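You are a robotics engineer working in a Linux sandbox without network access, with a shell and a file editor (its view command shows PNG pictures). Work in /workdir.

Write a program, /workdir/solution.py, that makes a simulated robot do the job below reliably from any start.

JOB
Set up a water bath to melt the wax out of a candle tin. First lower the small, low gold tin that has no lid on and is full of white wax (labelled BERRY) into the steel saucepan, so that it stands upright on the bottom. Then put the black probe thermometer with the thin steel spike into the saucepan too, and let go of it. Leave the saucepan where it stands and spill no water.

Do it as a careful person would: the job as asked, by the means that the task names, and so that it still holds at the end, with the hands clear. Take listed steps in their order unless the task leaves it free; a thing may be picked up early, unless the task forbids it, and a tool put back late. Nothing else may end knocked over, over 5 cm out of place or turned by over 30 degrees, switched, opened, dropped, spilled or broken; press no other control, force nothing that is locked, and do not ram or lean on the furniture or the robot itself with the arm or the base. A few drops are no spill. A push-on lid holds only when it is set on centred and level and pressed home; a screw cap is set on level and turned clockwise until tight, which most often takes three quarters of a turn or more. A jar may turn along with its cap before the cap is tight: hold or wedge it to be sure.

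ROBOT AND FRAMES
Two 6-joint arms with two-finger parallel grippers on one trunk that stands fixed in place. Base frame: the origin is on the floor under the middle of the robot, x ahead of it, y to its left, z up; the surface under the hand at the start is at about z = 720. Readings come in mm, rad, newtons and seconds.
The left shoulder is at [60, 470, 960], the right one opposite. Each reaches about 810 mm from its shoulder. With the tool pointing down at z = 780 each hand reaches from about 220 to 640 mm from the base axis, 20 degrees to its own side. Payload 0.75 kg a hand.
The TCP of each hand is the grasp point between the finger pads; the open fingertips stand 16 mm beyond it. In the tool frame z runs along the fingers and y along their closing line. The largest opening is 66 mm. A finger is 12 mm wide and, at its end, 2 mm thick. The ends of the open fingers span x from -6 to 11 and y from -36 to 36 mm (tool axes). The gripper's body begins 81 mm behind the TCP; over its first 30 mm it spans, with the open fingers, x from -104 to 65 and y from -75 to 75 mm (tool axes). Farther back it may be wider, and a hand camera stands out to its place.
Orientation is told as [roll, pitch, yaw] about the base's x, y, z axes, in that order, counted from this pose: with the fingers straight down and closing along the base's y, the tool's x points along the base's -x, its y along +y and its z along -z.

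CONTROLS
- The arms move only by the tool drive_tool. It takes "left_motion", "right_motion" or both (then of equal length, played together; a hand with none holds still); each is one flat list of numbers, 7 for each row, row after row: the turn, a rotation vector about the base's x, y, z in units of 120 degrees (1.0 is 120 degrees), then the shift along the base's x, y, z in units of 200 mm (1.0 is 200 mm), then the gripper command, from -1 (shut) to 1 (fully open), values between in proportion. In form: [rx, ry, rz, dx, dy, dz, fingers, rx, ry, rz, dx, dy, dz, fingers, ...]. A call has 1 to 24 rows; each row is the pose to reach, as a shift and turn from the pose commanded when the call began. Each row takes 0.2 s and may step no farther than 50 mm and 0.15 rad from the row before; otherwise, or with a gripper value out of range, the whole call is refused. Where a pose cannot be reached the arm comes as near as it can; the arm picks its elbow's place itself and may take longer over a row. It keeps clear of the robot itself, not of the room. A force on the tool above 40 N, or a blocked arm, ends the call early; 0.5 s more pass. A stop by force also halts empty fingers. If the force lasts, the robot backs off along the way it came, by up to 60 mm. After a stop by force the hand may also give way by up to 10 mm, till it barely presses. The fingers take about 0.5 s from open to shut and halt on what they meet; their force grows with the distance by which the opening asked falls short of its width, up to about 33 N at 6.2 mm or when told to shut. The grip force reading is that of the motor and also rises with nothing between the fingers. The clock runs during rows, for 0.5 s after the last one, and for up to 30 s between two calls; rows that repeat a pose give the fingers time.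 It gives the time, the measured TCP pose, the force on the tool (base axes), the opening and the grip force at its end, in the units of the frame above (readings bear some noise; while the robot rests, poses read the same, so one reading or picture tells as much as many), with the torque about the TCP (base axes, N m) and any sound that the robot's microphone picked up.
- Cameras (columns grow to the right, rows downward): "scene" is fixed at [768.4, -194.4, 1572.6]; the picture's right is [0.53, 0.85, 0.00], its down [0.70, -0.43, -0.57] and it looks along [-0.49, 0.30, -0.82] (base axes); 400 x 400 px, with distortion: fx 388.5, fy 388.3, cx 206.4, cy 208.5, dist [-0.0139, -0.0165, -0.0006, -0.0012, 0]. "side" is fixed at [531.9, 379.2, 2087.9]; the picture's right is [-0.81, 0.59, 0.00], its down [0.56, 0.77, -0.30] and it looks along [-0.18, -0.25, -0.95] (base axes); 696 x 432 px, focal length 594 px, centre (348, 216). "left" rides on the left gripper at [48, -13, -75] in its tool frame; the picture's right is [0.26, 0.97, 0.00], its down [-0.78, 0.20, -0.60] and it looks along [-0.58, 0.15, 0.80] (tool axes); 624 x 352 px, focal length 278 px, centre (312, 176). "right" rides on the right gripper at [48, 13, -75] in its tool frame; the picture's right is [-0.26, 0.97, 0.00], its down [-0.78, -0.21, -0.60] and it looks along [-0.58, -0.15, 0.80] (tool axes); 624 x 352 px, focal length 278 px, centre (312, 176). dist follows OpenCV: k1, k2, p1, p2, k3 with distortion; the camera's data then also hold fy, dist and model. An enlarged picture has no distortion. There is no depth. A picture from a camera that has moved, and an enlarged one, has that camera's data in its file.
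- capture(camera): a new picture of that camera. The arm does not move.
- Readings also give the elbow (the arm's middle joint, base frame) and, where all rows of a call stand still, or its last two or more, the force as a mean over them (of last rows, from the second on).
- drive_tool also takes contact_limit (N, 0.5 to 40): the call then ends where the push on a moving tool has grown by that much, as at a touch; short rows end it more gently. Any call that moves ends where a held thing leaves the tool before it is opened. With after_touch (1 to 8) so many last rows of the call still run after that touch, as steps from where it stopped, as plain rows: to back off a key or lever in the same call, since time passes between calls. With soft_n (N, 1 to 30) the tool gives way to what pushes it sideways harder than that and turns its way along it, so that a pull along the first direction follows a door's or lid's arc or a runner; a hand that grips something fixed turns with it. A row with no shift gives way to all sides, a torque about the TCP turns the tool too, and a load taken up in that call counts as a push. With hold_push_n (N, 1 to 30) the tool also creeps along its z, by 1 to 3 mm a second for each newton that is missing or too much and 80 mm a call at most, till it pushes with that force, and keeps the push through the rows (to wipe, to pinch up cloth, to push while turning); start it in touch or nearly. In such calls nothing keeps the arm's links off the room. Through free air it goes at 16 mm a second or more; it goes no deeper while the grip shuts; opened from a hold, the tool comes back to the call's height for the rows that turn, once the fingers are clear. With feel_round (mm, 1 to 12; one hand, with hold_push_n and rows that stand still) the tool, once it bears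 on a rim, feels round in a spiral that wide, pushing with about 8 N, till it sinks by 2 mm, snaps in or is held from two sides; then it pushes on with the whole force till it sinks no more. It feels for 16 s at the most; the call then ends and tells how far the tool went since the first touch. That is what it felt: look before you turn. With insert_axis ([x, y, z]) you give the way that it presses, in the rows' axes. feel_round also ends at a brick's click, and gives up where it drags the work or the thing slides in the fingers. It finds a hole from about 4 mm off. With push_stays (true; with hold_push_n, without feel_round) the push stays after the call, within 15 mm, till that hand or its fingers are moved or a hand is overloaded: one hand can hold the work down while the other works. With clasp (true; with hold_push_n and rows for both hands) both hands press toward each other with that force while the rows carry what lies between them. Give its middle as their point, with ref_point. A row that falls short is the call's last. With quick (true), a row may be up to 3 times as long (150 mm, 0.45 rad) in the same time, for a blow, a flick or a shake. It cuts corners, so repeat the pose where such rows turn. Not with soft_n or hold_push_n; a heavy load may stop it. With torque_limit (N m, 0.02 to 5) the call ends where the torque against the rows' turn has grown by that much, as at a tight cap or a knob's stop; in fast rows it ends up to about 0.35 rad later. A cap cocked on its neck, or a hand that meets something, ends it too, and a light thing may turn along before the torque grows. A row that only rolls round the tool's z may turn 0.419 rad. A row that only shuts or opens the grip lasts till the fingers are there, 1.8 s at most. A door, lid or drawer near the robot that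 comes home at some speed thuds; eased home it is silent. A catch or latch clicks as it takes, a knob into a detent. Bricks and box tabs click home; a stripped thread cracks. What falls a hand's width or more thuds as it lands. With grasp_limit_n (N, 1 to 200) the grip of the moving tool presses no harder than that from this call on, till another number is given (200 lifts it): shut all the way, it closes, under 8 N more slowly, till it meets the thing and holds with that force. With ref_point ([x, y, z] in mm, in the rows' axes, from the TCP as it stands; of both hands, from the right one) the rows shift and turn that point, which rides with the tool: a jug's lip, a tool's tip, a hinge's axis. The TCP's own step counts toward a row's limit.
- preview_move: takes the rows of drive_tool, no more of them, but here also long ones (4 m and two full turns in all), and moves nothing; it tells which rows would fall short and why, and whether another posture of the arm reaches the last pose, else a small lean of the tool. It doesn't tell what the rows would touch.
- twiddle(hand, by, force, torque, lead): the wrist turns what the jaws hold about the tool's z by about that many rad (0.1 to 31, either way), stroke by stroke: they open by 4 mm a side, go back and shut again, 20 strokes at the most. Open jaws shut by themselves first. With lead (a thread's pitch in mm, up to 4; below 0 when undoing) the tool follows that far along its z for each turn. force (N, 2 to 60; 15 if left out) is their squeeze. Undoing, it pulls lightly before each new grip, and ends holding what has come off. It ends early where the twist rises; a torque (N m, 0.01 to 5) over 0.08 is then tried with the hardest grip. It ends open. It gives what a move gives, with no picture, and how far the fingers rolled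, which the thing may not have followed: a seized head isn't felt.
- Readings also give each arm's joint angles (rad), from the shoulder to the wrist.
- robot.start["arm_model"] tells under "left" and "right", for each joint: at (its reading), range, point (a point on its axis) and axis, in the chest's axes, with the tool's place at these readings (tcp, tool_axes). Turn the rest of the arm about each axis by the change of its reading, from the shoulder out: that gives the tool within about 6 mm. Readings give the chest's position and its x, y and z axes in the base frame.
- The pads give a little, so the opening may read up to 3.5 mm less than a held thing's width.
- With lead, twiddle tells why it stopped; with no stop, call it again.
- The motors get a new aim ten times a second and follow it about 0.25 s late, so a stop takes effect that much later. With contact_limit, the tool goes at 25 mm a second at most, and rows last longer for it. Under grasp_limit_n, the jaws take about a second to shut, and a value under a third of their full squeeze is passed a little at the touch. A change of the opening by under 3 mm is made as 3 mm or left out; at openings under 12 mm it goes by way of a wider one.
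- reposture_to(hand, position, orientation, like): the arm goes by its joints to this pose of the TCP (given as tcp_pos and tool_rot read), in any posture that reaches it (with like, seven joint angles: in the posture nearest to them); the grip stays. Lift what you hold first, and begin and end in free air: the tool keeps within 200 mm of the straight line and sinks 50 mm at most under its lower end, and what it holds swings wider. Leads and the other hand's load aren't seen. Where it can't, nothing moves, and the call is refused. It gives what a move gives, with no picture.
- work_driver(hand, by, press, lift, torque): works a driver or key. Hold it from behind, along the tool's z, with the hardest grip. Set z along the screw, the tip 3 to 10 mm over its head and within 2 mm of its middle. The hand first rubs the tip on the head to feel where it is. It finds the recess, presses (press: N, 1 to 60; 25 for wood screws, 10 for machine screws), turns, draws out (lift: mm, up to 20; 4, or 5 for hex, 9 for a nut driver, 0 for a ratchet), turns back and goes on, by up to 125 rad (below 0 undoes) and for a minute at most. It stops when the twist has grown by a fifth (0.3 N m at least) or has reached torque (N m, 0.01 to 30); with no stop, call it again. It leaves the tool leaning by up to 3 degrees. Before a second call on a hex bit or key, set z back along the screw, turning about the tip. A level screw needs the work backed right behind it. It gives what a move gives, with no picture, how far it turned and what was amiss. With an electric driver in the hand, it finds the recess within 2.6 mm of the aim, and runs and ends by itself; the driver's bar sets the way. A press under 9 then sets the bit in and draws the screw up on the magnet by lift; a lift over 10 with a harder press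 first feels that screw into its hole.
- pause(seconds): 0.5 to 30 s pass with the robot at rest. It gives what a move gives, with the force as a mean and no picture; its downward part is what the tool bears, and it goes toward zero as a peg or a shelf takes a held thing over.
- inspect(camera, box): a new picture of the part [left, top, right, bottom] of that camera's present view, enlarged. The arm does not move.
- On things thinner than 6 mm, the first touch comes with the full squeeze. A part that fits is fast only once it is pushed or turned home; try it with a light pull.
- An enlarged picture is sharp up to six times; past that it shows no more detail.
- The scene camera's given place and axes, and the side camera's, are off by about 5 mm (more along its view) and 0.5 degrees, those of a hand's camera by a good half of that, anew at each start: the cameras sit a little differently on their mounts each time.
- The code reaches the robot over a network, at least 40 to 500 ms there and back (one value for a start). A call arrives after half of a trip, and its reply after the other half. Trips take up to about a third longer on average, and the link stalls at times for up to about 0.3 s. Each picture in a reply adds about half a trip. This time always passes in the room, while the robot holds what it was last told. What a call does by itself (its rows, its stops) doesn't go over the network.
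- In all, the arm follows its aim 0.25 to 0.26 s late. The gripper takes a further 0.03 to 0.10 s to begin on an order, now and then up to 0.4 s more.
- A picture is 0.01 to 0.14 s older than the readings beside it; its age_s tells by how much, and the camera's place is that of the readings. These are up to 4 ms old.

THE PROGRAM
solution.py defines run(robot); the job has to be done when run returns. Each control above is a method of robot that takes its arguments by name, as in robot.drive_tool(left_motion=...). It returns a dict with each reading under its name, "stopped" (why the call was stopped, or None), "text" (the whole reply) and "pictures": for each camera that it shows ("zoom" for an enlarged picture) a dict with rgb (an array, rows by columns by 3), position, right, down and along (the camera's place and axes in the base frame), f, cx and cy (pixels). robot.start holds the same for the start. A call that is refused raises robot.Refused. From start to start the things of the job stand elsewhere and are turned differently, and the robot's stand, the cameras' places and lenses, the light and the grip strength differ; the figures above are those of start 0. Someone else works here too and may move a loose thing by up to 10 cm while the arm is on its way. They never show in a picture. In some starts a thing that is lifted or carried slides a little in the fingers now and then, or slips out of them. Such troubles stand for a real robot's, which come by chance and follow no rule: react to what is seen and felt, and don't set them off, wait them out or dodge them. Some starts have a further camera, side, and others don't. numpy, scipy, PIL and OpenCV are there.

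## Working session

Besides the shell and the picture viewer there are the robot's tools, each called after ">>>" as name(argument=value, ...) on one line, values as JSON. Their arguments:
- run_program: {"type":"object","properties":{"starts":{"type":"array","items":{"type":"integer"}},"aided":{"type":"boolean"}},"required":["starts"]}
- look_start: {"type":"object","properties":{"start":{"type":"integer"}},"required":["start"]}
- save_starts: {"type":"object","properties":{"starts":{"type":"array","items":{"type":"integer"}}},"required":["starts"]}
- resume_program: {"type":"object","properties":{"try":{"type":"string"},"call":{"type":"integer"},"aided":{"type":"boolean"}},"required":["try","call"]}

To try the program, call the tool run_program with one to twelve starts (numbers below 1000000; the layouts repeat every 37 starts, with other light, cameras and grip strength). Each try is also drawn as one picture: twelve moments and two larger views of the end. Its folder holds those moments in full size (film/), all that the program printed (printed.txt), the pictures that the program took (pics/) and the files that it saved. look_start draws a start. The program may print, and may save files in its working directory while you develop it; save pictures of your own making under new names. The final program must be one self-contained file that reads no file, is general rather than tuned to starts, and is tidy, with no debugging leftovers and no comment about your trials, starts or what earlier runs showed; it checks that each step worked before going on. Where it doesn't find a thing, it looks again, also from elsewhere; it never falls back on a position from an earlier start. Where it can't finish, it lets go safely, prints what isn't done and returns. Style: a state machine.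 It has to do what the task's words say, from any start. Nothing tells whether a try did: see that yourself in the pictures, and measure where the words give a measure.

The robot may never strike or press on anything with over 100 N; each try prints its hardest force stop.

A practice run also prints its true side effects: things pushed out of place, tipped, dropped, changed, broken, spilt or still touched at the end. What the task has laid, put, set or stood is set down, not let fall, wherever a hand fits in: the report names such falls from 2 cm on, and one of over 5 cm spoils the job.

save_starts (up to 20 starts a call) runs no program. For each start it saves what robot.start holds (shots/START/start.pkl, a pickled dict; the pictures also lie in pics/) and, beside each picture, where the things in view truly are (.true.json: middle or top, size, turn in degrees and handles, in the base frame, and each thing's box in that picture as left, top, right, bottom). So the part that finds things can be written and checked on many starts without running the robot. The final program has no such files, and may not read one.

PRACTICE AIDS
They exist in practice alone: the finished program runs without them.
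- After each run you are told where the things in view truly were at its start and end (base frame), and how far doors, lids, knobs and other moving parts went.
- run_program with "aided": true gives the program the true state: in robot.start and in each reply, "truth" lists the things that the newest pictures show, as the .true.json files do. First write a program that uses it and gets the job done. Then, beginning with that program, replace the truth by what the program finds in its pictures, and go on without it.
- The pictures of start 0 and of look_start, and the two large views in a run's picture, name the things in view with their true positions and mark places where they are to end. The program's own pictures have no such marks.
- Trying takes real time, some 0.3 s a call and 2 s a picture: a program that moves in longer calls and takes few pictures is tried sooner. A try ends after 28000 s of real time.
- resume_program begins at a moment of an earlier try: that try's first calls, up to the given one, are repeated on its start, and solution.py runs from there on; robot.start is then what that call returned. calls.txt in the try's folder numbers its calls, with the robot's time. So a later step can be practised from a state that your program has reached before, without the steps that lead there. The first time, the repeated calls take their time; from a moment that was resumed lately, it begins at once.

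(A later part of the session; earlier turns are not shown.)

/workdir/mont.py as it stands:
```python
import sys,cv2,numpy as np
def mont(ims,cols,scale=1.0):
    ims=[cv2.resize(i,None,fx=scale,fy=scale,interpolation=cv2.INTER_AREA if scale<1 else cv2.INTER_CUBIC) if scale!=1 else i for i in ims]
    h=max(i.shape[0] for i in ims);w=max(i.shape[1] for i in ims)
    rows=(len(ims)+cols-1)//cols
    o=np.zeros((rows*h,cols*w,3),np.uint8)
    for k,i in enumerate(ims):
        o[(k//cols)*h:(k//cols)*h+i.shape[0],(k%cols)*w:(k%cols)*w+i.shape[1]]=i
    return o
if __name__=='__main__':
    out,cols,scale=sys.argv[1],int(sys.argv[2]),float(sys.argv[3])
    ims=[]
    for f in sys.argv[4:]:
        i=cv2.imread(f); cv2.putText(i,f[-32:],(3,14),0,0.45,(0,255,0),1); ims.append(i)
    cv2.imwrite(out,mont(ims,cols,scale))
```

View /workdir/v/a.png

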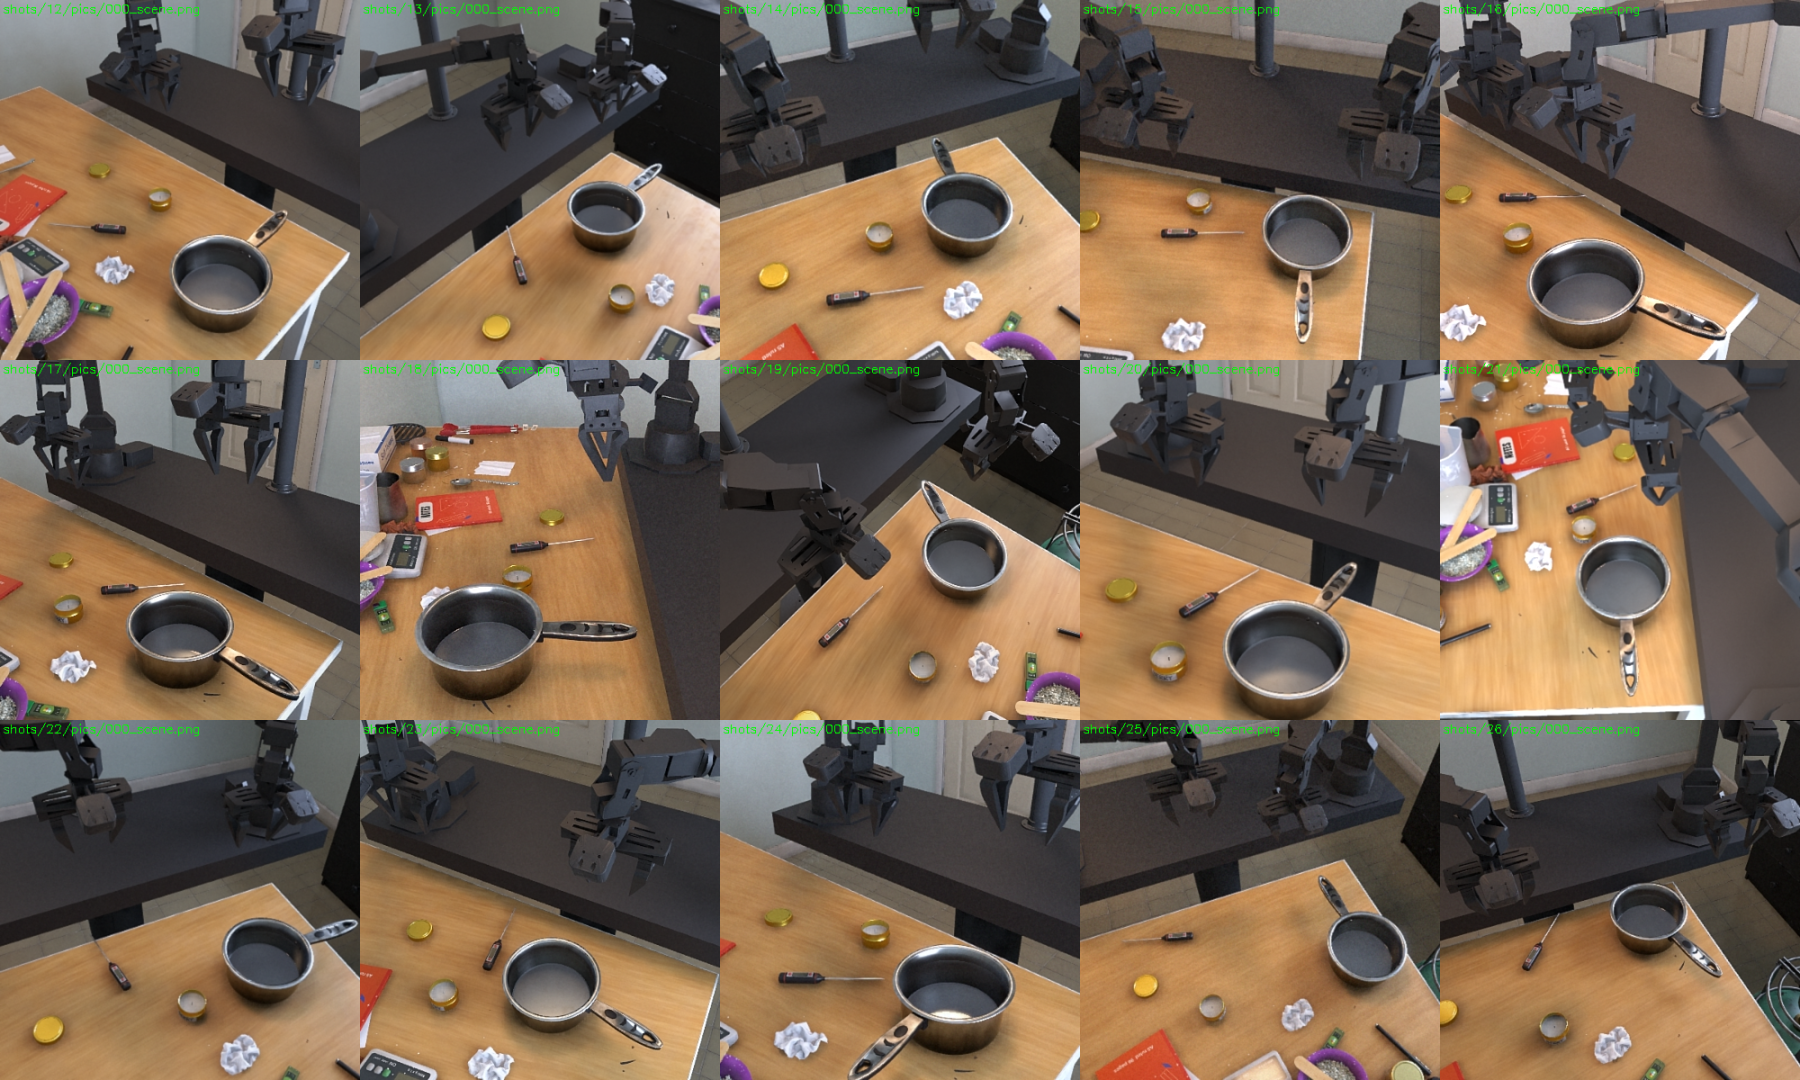

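View /workdir/v/b.png

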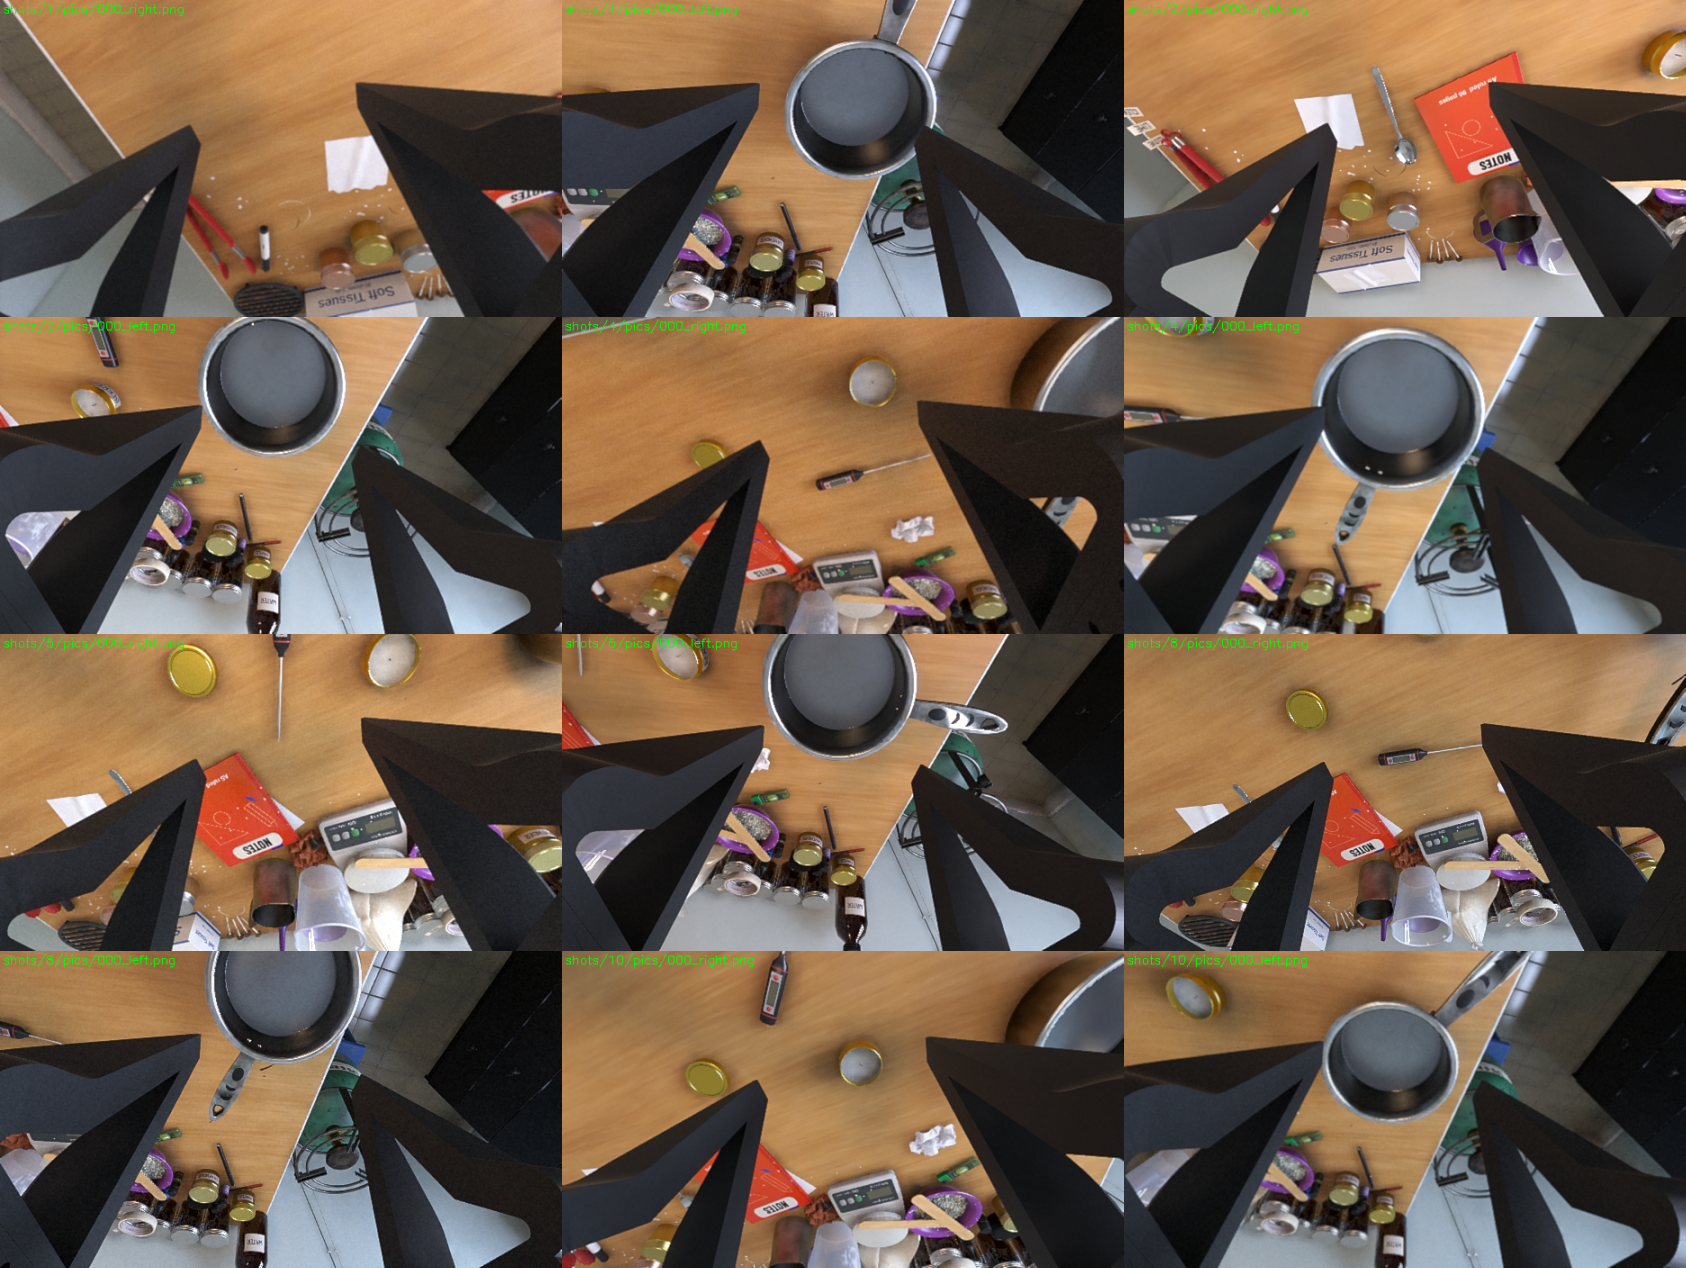

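```bash
cd /workdir; cat > solution.py <<'E'
import numpy as np, time, pickle
from scipy.spatial.transform import Rotation as Rot
def show(tag,r):
    print('==',tag, {k:v for k,v in r.items() if k not in('text','pictures','truth','arm_model')})
    print(r['text'])
    print({c:(p['rgb'].shape,{k:v for k,v in p.items() if k!='rgb'}) for c,p in r.get('pictures',{}).items()})
def run(robot):
    print([a for a in dir(robot) if not a.startswith('_')])
    s=robot.start
    print(s.get('truth'))
    t=time.time()
    r=robot.inspect(camera='scene',box=[130,205,197,272]); show('insp',r); print(time.time()-t)
    r=robot.inspect(camera='scene',box=[155,295,222,362])
    r=robot.inspect(camera='scene',box=[240,140,370,270])
    r=robot.inspect(camera='right',box=[240,120,360,200]); show('insp r',r)
    r=robot.inspect(camera='scene',box=[0,0,400,400]); show('insp all',r)
    r=robot.capture(camera='scene'); show('cap',r); print(time.time()-t)
    r=robot.preview_move(right_motion=[0,0,0,1.2,0,-1.5,1]); show('prev',r); print(time.time()-t)
    r=robot.preview_move(left_motion=[0,0,0,0.9,-1.6,-1.5,1]); show('prev',r); print(time.time()-t)
    rows=[]
    for i in range(1,7): rows+=[0,0,0,0.3*i/6,-0.4*i/6,-1.0*i/6,1]
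    r=robot.drive_tool(right_motion=rows); show('drive',r); print(time.time()-t)
    r=robot.pause(seconds=1); show('pause',r); print(time.time()-t)
    r=robot.drive_tool(right_motion=[0,0,0,0,0,0,-1]); show('drive',r); print(time.time()-t)
    r=robot.inspect(camera='scene',box=[60,140,220,300])
E
```

```text
(no output)
```

>>> run_program(starts=[0], aided=true)

```text
start 0: the program ran to its end; ended at 5 s after 12 calls; force stops 0; side effects: none; picture: runs/003_start0/film.png
truly, at the start (base frame, mm): candle tin middle [517.0, -96.0, 738.0], turned 122.0 degrees; saucepan top [457.0, 323.0, 726.0], turned -163.0 degrees; probe thermometer middle [280.0, -33.0, 728.0], turned 118.0 degrees; saucepan middle [388.0, 302.0, 763.0], turned -163.0 degrees; tin lid middle [400.0, -250.0, 726.0], turned -90.0 degrees
truly, at the end (base frame, mm): candle tin middle [517.0, -96.0, 738.0], turned 122.0 degrees; saucepan top [457.0, 323.0, 726.0], turned -163.0 degrees; probe thermometer middle [280.0, -33.0, 728.0], turned 118.0 degrees; saucepan middle [388.0, 302.0, 763.0], turned -163.0 degrees; thermometer power button middle [315.0, -100.0, 738.0], slid to -0.0 (shut 0.0, open 1.0); tin lid middle [400.0, -250.0, 726.0], turned -90.0 degrees; crumpled tissue middle [605.0, 74.0, 729.0], its own corners [[578.0, 110.0, 726.0], [584.0, 47.0, 720.0], [632.0, 44.0, 720.0], [626.0, 99.0, 721.0]], 61% lying open; notebook cover middle [638.0, -290.0, 726.0], turned to -0.0 degrees (shut 0.0, open 178.0); notebook middle [638.0, -290.0, 723.0], turned -76.0 degrees; paper tissue middle [665.0, -237.0, 720.0], its own corners [[593.0, -224.0, 720.0], [647.0, -308.0, 720.0], [736.0, -251.0, 720.0], [683.0, -167.0, 720.0]], 100% lying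 open; scale power button middle [707.0, -83.0, 744.0], slid to -0.0 (shut 0.0, open 1.0); scale tare button middle [710.0, -100.0, 744.0], slid to -0.0 (shut 0.0, open 1.0); scale light button middle [712.0, -117.0, 744.0], slid to -0.0 (shut 0.0, open 1.0); rag middle [751.0, -174.0, 730.0], its own corners [[705.0, -142.0, 724.0], [725.0, -203.0, 722.0], [789.0, -209.0, 725.0], [788.0, -143.0, 726.0]], 54% lying open; lighter middle [694.0, 118.0, 726.0], turned -60.0 degrees
truly, parts that move: thermometer hold button slides from 0 (shut) to 1 (open) mm: -0 at the start, -0 to -0 on the way, -0 at the end; thermometer power button slides from 0 (shut) to 1 (open) mm: -0 at the start, -0 to -0 on the way, -0 at the end; notebook cover turns from 0 (shut) to 178 (open) degrees: -0 at the start, -0 to -0 on the way, -0 at the end; scale power button slides from 0 (shut) to 1 (open) mm: -0 at the start, -0 to -0 on the way, -0 at the end; scale tare button slides from 0 (shut) to 1 (open) mm: -0 at the start, -0 to -0 on the way, -0 at the end; scale light button slides from 0 (shut) to 1 (open) mm: -0 at the start, -0 to -0 on the way, -0 at the end
0, 0.0, 1.0]]}
t: 4.1
left_tcp_pos: [345.1, 237.1, 1063.2]
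left_tool_rot: [0.009, 0.009, -0.002]
left_force: [-1.3, 0.7, 0.1]
left_mean force: [-0.67, 0.9, -0.17]
left_torque: [-0.04, 0.05, 0.0]
left_opening: 66.0
left_finger_force: 0.0
left_joint angles: [0.686, 0.037, 0.0, 1.517, 0.0, 1.6, 0.682]
left_elbow: [114.1, 425.0, 1258.0]
right_tcp_pos: [345.8, -115.1, 876.9]
right_tool_rot: [0.002, -0.002, 0.0]
right_force: [1.7, 4.0, 4.9]
right_mean force: [2.46, 4.33, 5.59]
right_torque: [-0.29, 0.17, -0.04]
right_opening: 66.0
right_finger_force: 0.1
right_joint angles: [0.894, 0.45, 0.0, 1.56, 0.0, 1.129, 0.892]
right_elbow: [174.7, -327.0, 1203.9]
chest position: [0.0, -0.2, 960.1]
chest axes: [[1.0, 0.0, 0.0], [0.0, 1.0, 0.0], [0.0, 0.0, 1.0]]
{}
4.424292802810669
== drive {'stopped': None, 't': 5.2, 'left_tcp_pos': [345.1, 237.0, 1063.2], 'left_tool_rot': [0.009, 0.007, -0.002], 'left_force': [-1.1, 1.1, -1.2], 'left_mean force': [-0.71, 0.7, -0.38], 'left_torque': [-0.04, 0.06, -0.03], 'left_opening': 66.0, 'left_finger_force': 0.0, 'left_joint angles': [0.686, 0.037, 0.0, 1.517, 0.0, 1.6, 0.682], 'left_elbow': [114.1, 425.0, 1258.0], 'right_tcp_pos': [346.1, -115.6, 876.6], 'right_tool_rot': [0.0, 0.0, 0.002], 'right_force': [-0.1, 0.8, 4.5], 'right_mean force': [0.79, 1.96, 4.17], 'right_torque': [-0.2, 0.09, -0.03], 'right_opening': 0.0, 'right_finger_force': 24.3, 'right_joint angles': [0.892, 0.45, 0.0, 1.562, 0.0, 1.129, 0.888], 'right_elbow': [176.1, -327.2, 1204.0], "right joints allow a turn about the tool's z of": [2.094, -3.84], 'chest position': [0.0, -0.2, 960.1], 'chest axes': [[1.0, 0.0, 0.0], [0.0, 1.0, 0.0], [0.0, 0.0, 1.0]]}
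t: 5.2
left_tcp_pos: [345.1, 237.0, 1063.2]
left_tool_rot: [0.009, 0.007, -0.002]
left_force: [-1.1, 1.1, -1.2]
left_mean force: [-0.71, 0.7, -0.38]
left_torque: [-0.04, 0.06, -0.03]
left_opening: 66.0
left_finger_force: 0.0
left_joint angles: [0.686, 0.037, 0.0, 1.517, 0.0, 1.6, 0.682]
left_elbow: [114.1, 425.0, 1258.0]
right_tcp_pos: [346.1, -115.6, 876.6]
right_tool_rot: [0.0, 0.0, 0.002]
right_force: [-0.1, 0.8, 4.5]
right_mean force: [0.79, 1.96, 4.17]
right_torque: [-0.2, 0.09, -0.03]
right_opening: 0.0
right_finger_force: 24.3
right_joint angles: [0.892, 0.45, 0.0, 1.562, 0.0, 1.129, 0.888]
right_elbow: [176.1, -327.2, 1204.0]
right joints allow a turn about the tool's z of: [2.094, -3.84]
chest position: [0.0, -0.2, 960.1]
chest axes: [[1.0, 0.0, 0.0], [0.0, 1.0, 0.0], [0.0, 0.0, 1.0]]
{}
5.103302478790283
```

```bash
cd /workdir; ls -R runs/003_start0; cat runs/003_start0/calls.txt; grep -v '^left_\|^right_\|^chest\|^t:' runs/003_start0/printed.txt | cut -c1-1500
```

```text
runs/003_start0:
calls.txt
film
film.png
pics
printed.txt
solution.py

runs/003_start0/film:
00_0s.png
01_0s.png
02_0s.png
03_1s.png
04_1s.png
05_1s.png
06_1s.png
07_1s.png
08_1s.png
09_5s.png
10_5s.png
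11_5s.png

runs/003_start0/pics:
000_left.json
000_left.png
000_right.json
000_right.png
000_scene.json
000_scene.png
000_side.json
000_side.png
001_zoom.json
001_zoom.png
002_zoom.json
002_zoom.png
003_zoom.json
003_zoom.png
004_zoom.json
004_zoom.png
005_zoom.json
005_zoom.png
006_scene.json
006_scene.png
012_zoom.json
012_zoom.png
1 0.2 s inspect
2 0.2 s inspect
3 0.3 s inspect
4 0.4 s inspect
5 0.5 s inspect
6 0.6 s capture
7 0.7 s preview_move
8 0.8 s preview_move
9 2.5 s drive_tool
10 4.1 s pause
11 5.2 s drive_tool
12 5.3 s inspect
['Refused', 'start']
[{'name': 'candle tin', 'centre': [517.0, -96.0, 738.0], 'size': [58.0, 58.0, 35.0], 'yaw': 122.0, 'tilt': 0, 'foot_top_z': [720.0, 755.0]}, {'name': 'saucepan', 'top': [457.0, 323.0, 726.0], 'size': [119.0, 119.0], 'yaw': -163.0}, {'name': 'probe thermometer', 'centre': [280.0, -33.0, 728.0], 'size': [193.0, 21.0, 17.0], 'yaw': 118.0, 'tilt': 0, 'foot_top_z': [720.0, 737.0]}, {'name': 'saucepan', 'centre': [388.0, 302.0, 763.0], 'size': [336.0, 189.0, 87.0], 'yaw': -163.0, 'tilt': 0, 'foot_top_z': [720.0, 807.0], 'handles': [[295.0, 273.0, 793.0]]}, {'name': 'tin lid', 'centre': [400.0, -250.0, 726.0], 'size': [60.0, 60.0, 12.0], 'yaw': -90.0, 'tilt': 0, 'foot_top_z': [720.0, 732.0]}]
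== insp {'stopped': None, '5.96 times; it has an f, cx and cy of its own': ''}
5.96 times; it has an f, cx and cy of its own
{'zoom': ((400, 400, 3), {'position': array([ 768.4, -194.4, 1572.6]), 'right': array([0.5267, 0.8501, 0.    ]), 'down': array([ 0.697 , -0.4318, -0.5725]), 'along': array([-0.4867,  0.3015, -0.8199]), 'f': 2314.9, 'cx': 455.5, 'cy': 20.9, 'age_s': 0.112})}
0.42471766471862793
== insp r {'stopped': None, '4.40 times; it has an f, cx and cy of its own': ''}
4.40 times; it has an f, cx and cy of its own
{'zoom': ((352, 624, 3), {'position': array([ 241.2,  -16.5, 1142. ]), 'right': array([ 0.2561,  0.9665, -0.0159]), 'down': array([ 0.7803, -0.197 ,  0.5936]), 'along': array([ 0.5705, -0.1644, -0.8046]), 'f': 1222.2, 'cx': 364.8, 'cy': 246.4, 'age_s': 0.097})}
== insp all {'stopped': None, '0.99 times; it has an f, cx and cy of its own': ''}
0.99 times; it has an f, cx and cy of its own
{'zoom': ((400, 400, 3), {'position': array([ 768.4, -194.4, 1572.6]), 'right': array([0.5267, 0.8501, 0.    ]), 'down': array([ 0.697 , -0.4318, -0.5725]), 'along': array([-0.4867,  0.3015, -0.8199]), 'f': 383.2, 'cx': 205.9, 'cy': 208.3, 'age_s': 0.106})}
== cap {'stopped': None, 'taken': ''}
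taken
{'scene': ((400, 400, 3), {'position': array([ 768.4, -194.4, 1572.6]), 'right': array([0.5267, 0.8501, 0.    ]), 'down': array([ 0.697 , -0.4318, -0.5725]), 'along': array([-0.4867,  0.3015, -0.8199]), 'f': 388.5, 'cx': 206.4, 'cy': 208.5, 'fy': 388.3, 'dist': array([-0.0139, -0.0165, -0.0006, -0.0012,  0.    ]), 'model': 'radial', 'age_s': 0.096})}
2.0543019771575928
== prev {'stopped': None, 'right hand would fall short': 'row 1 (row 1: joint 2 at its end (1 is at the shoulder); short by 91.0 mm and 0.0 rad; no clear posture reaches the last pose from here; it does with the tool turned by [0.367, -0.367, 0.0] rad about the base axes)'}
right hand would fall short: row 1 (row 1: joint 2 at its end (1 is at the shoulder); short by 91.0 mm and 0.0 rad; no clear posture reaches the last pose from here; it does with the tool turned by [0.367, -0.367, 0.0] rad about the base axes)
{}
2.1793267726898193
== prev {'stopped': None, 'left hand would fall short': 'row 1 (row 1: joint 2 at its end (1 is at the shoulder); short by 162.0 mm and 0.0 rad; no clear posture reaches the last pose from here)'}
left hand would fall short: row 1 (row 1: joint 2 at its end (1 is at the shoulder); short by 162.0 mm and 0.0 rad; no clear posture reaches the last pose from here)
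{}
2.2901124954223633
== drive {'stopped': None, 't': 2.5, 'left_tcp_pos': [345.0, 237.1, 1063.2], 'left_tool_rot': [0.007, 0.009, -0.002], 'left_force': [-0.6, 0.2, -0.5], 'left_torque': [-0.04, 0.07, 0.0], 'left_opening': 66.0, 'left_finger_force': 0.1, 'left_joint angles': [0.686, 0.037, 0.0, 1.517, 0.0, 1.6, 0.682], 'left_elbow': [114.1, 425.0, 1258.0], 'right_tcp_pos': [345.5, -114.4, 877.9], 'right_tool_rot': [0.0, 0.0, 0.0], 'right_force': [3.7, 4.1, 5.5], 'right_torque': [-0.2, 0.16, -0.02], 'right_opening': 66.0, 'right_finger_force': 0.0, 'right_joint angles': [0.894, 0.449, 0.0, 1.557, 0.0, 1.134, 0.894], 'right_elbow': [174.7, -327.0, 1203.9], "right joints allow a turn about the tool's z of": [2.094, -3.84], 'chest position': [0.0, -0.2, 960.1], 'chest axes': [[1.0, 0.0, 0.0], [0.0, 1.0, 0.0], [0.0, 0.0, 1.0]]}
right joints allow a turn about the tool's z of: [2.094, -3.84]
{}
3.484285593032837
== pause {'stopped': None, 't': 4.1, 'left_tcp_pos': [345.1, 237.1, 1063.2], 'left_tool_rot': [0.009, 0.009, -0.002], 'left_force': [-1.3, 0.7, 0.1], 'left_mean force': [-0.67, 0.9, -0.17], 'left_torque': [-0.04, 0.05, 0.0], 'left_opening': 66.0, 'left_finger_force': 0.0, 'left_joint angles': [0.686, 0.037, 0.0, 1.517, 0.0, 1.6, 0.682], 'left_elbow': [114.1, 425.0, 1258.0], 'right_tcp_pos': [345.8, -115.1, 876.9], 'right_tool_rot': [0.002, -0.002, 0.0], 'right_force': [1.7, 4.0, 4.9], 'right_mean force': [2.46, 4.33, 5.59], 'right_torque': [-0.29, 0.17, -0.04], 'right_opening': 66.0, 'right_finger_force': 0.1, 'right_joint angles': [0.894, 0.45, 0.0, 1.56, 0.0, 1.129, 0.892], 'right_elbow': [174.7, -327.0, 1203.9], 'chest position': [0.0, -0.2, 960.1], 'chest axes': [[1.0, 0.0, 0.0], [0.0, 1.0, 0.0], [0.0, 0.0, 1.0]]}
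{}
4.424292802810669
== drive {'stopped': None, 't': 5.2, 'left_tcp_pos': [345.1, 237.0, 1063.2], 'left_tool_rot': [0.009, 0.007, -0.002], 'left_force': [-1.1, 1.1, -1.2], 'left_mean force': [-0.71, 0.7, -0.38], 'left_torque': [-0.04, 0.06, -0.03], 'left_opening': 66.0, 'left_finger_force': 0.0, 'left_joint angles': [0.686, 0.037, 0.0, 1.517, 0.0, 1.6, 0.682], 'left_elbow': [114.1, 425.0, 1258.0], 'right_tcp_pos': [346.1, -115.6, 876.6], 'right_tool_rot': [0.0, 0.0, 0.002], 'right_force': [-0.1, 0.8, 4.5], 'right_mean force': [0.79, 1.96, 4.17], 'right_torque': [-0.2, 0.09, -0.03], 'right_opening': 0.0, 'right_finger_force': 24.3, 'right_joint angles': [0.892, 0.45, 0.0, 1.562, 0.0, 1.129, 0.888], 'right_elbow': [176.1, -327.2, 1204.0], "right joints allow a turn about the tool's z of": [2.094, -3.84], 'chest position': [0.0, -0.2, 960.1], 'chest axes': [[1.0, 0.0, 0.0], [0.0, 1.0, 0.0], [0.0, 0.0, 1.0]]}
right joints allow a turn about the tool's z of: [2.094, -3.84]
{}
5.103302478790283
```

View /workdir/runs/003_start0/film.png

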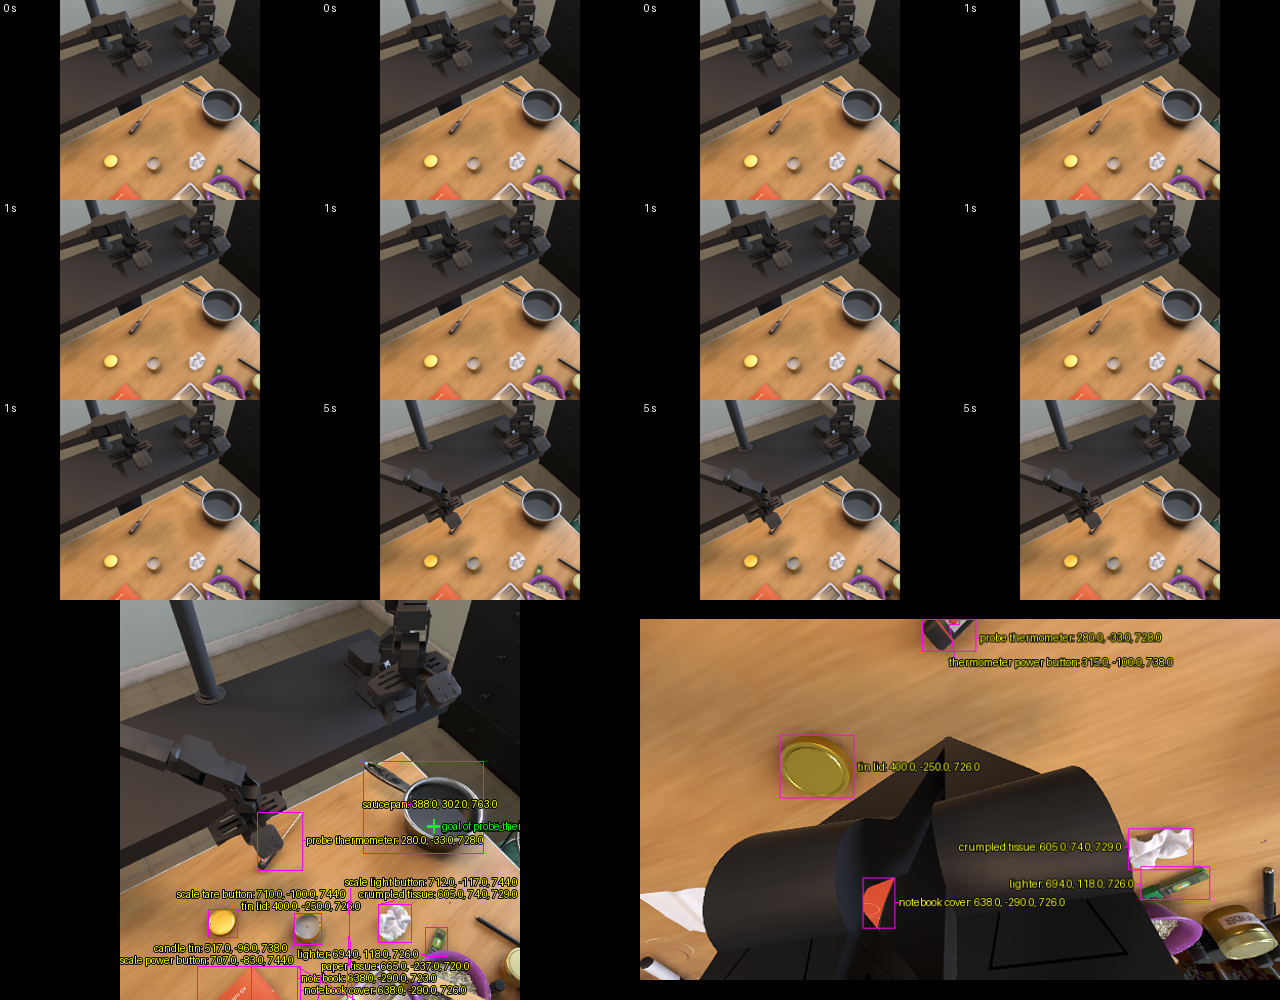

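```bash
cd /workdir; python3 mont.py v/a.png 3 1.3 runs/003_start0/pics/00[1234]_zoom.png runs/003_start0/pics/012_zoom.png
```

```text
(no output)
```

View /workdir/v/a.png

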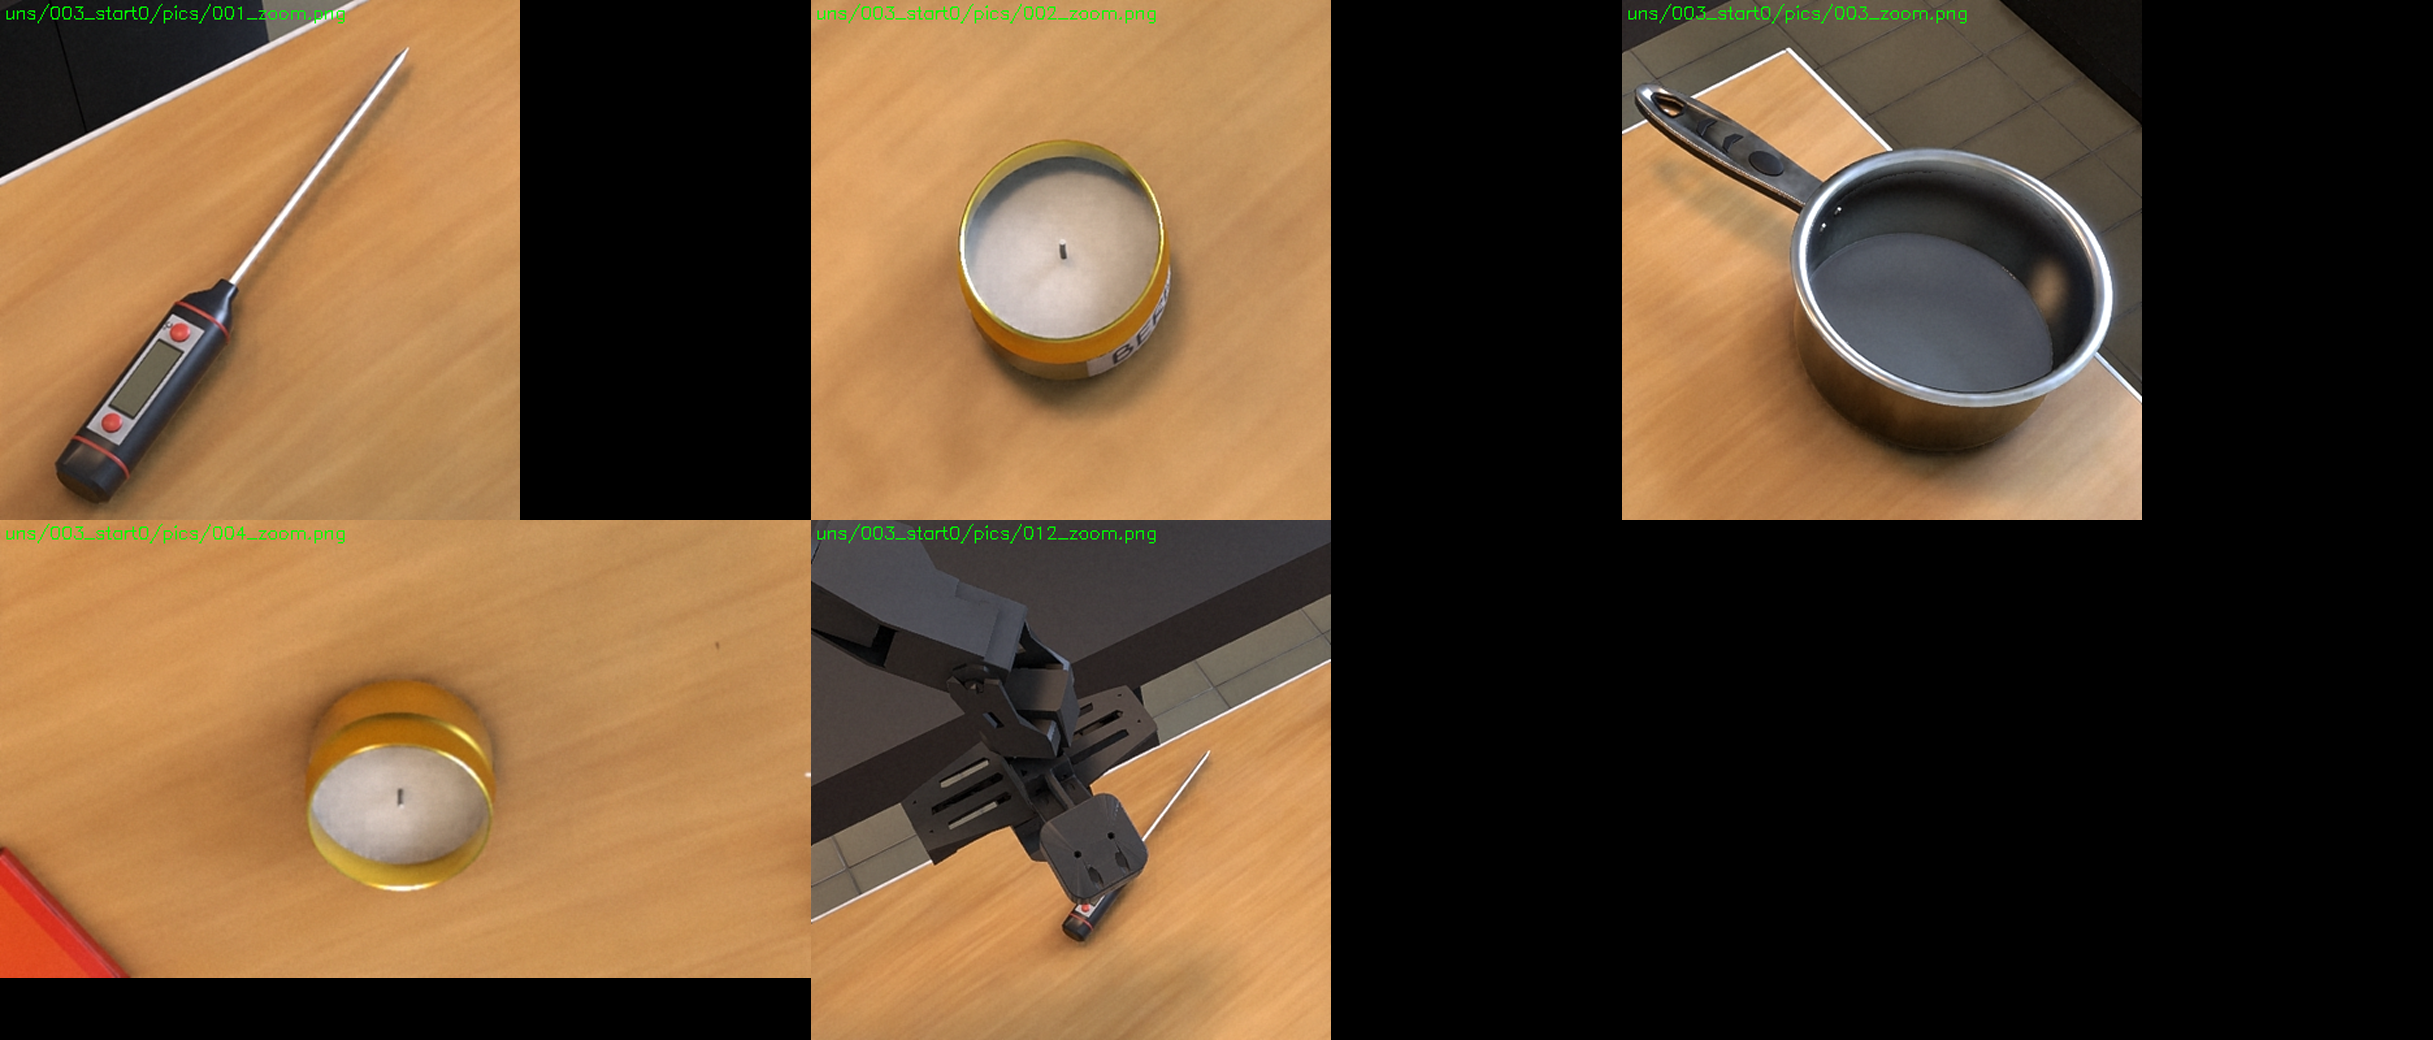

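```bash
cd /workdir; cat > dev.py <<'E'
import pickle,json,glob,sys,cv2
import numpy as np
def load(s):
    d=pickle.load(open(f'shots/{s}/start.pkl','rb'))
    th={}
    for c in d['pictures']:
        for t in json.load(open(f'shots/{s}/pics/000_{c}.true.json'))['things']:
            n=t['name']+('_top' if 'top' in t else '')
            if n=='tin lid' and t['size'][0]!=60: n='lid2'
            th[n]=t
    return d,th
def loadpic(f):
    p=json.load(open(f[:-4]+'.json'))
    p={k:(np.array(v) if isinstance(v,list) else v) for k,v in p.items()}
    p['rgb']=cv2.imread(f[:-4]+'.png')[:,:,::-1].copy()
    return p
def proj(p,X):
    X=np.asarray(X,float)-p['position']
    x=X@p['right']/(X@p['along']); y=X@p['down']/(X@p['along'])
    if 'dist' in p:
        k1,k2,p1,p2,k3=p['dist']; r2=x*x+y*y; g=1+k1*r2+k2*r2*r2+k3*r2**3
        x,y=x*g+2*p1*x*y+p2*(r2+2*x*x), y*g+p1*(r2+2*y*y)+2*p2*x*y
    return np.stack([p['f']*x+p['cx'],p.get('fy',p['f'])*y+p['cy']],-1)
def circ(c,r,z,n=90):
    a=np.linspace(0,2*np.pi,n)
    return np.stack([c[0]+r*np.cos(a),c[1]+r*np.sin(a),np.full(n,z)],-1)
def draw(im,uv,col=(0,255,0),k=1):
    cv2.polylines(im,[np.round((uv*k-0.5)*16).astype(np.int32)],False,col,1,cv2.LINE_AA,4)
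E
cat > t1.py <<'E'
from dev import *
from mont import mont
ims=[]
for s in [0,2,4,5,10,12]:
    d,th=load(s)
    for c in ['right','left']:
        p=d['pictures'][c]; im=p['rgb'][:,:,::-1].copy()
        draw(im,proj(p,circ(th['candle tin']['centre'],28,755)))
        draw(im,proj(p,circ(th['tin lid']['centre'],30,732)))
        draw(im,proj(p,circ(th['saucepan_top']['top'],94.5,805)))
        t=th['probe thermometer'];u=np.array([np.cos(np.radians(t['yaw'])),np.sin(np.radians(t['yaw'])),0])
        draw(im,proj(p,[t['centre']+u*96.5,t['centre']-u*96.5]))
        ims.append(im)
cv2.imwrite('v/a.png',mont(ims,3))
E
python3 t1.py
```

```text
(no output)
```

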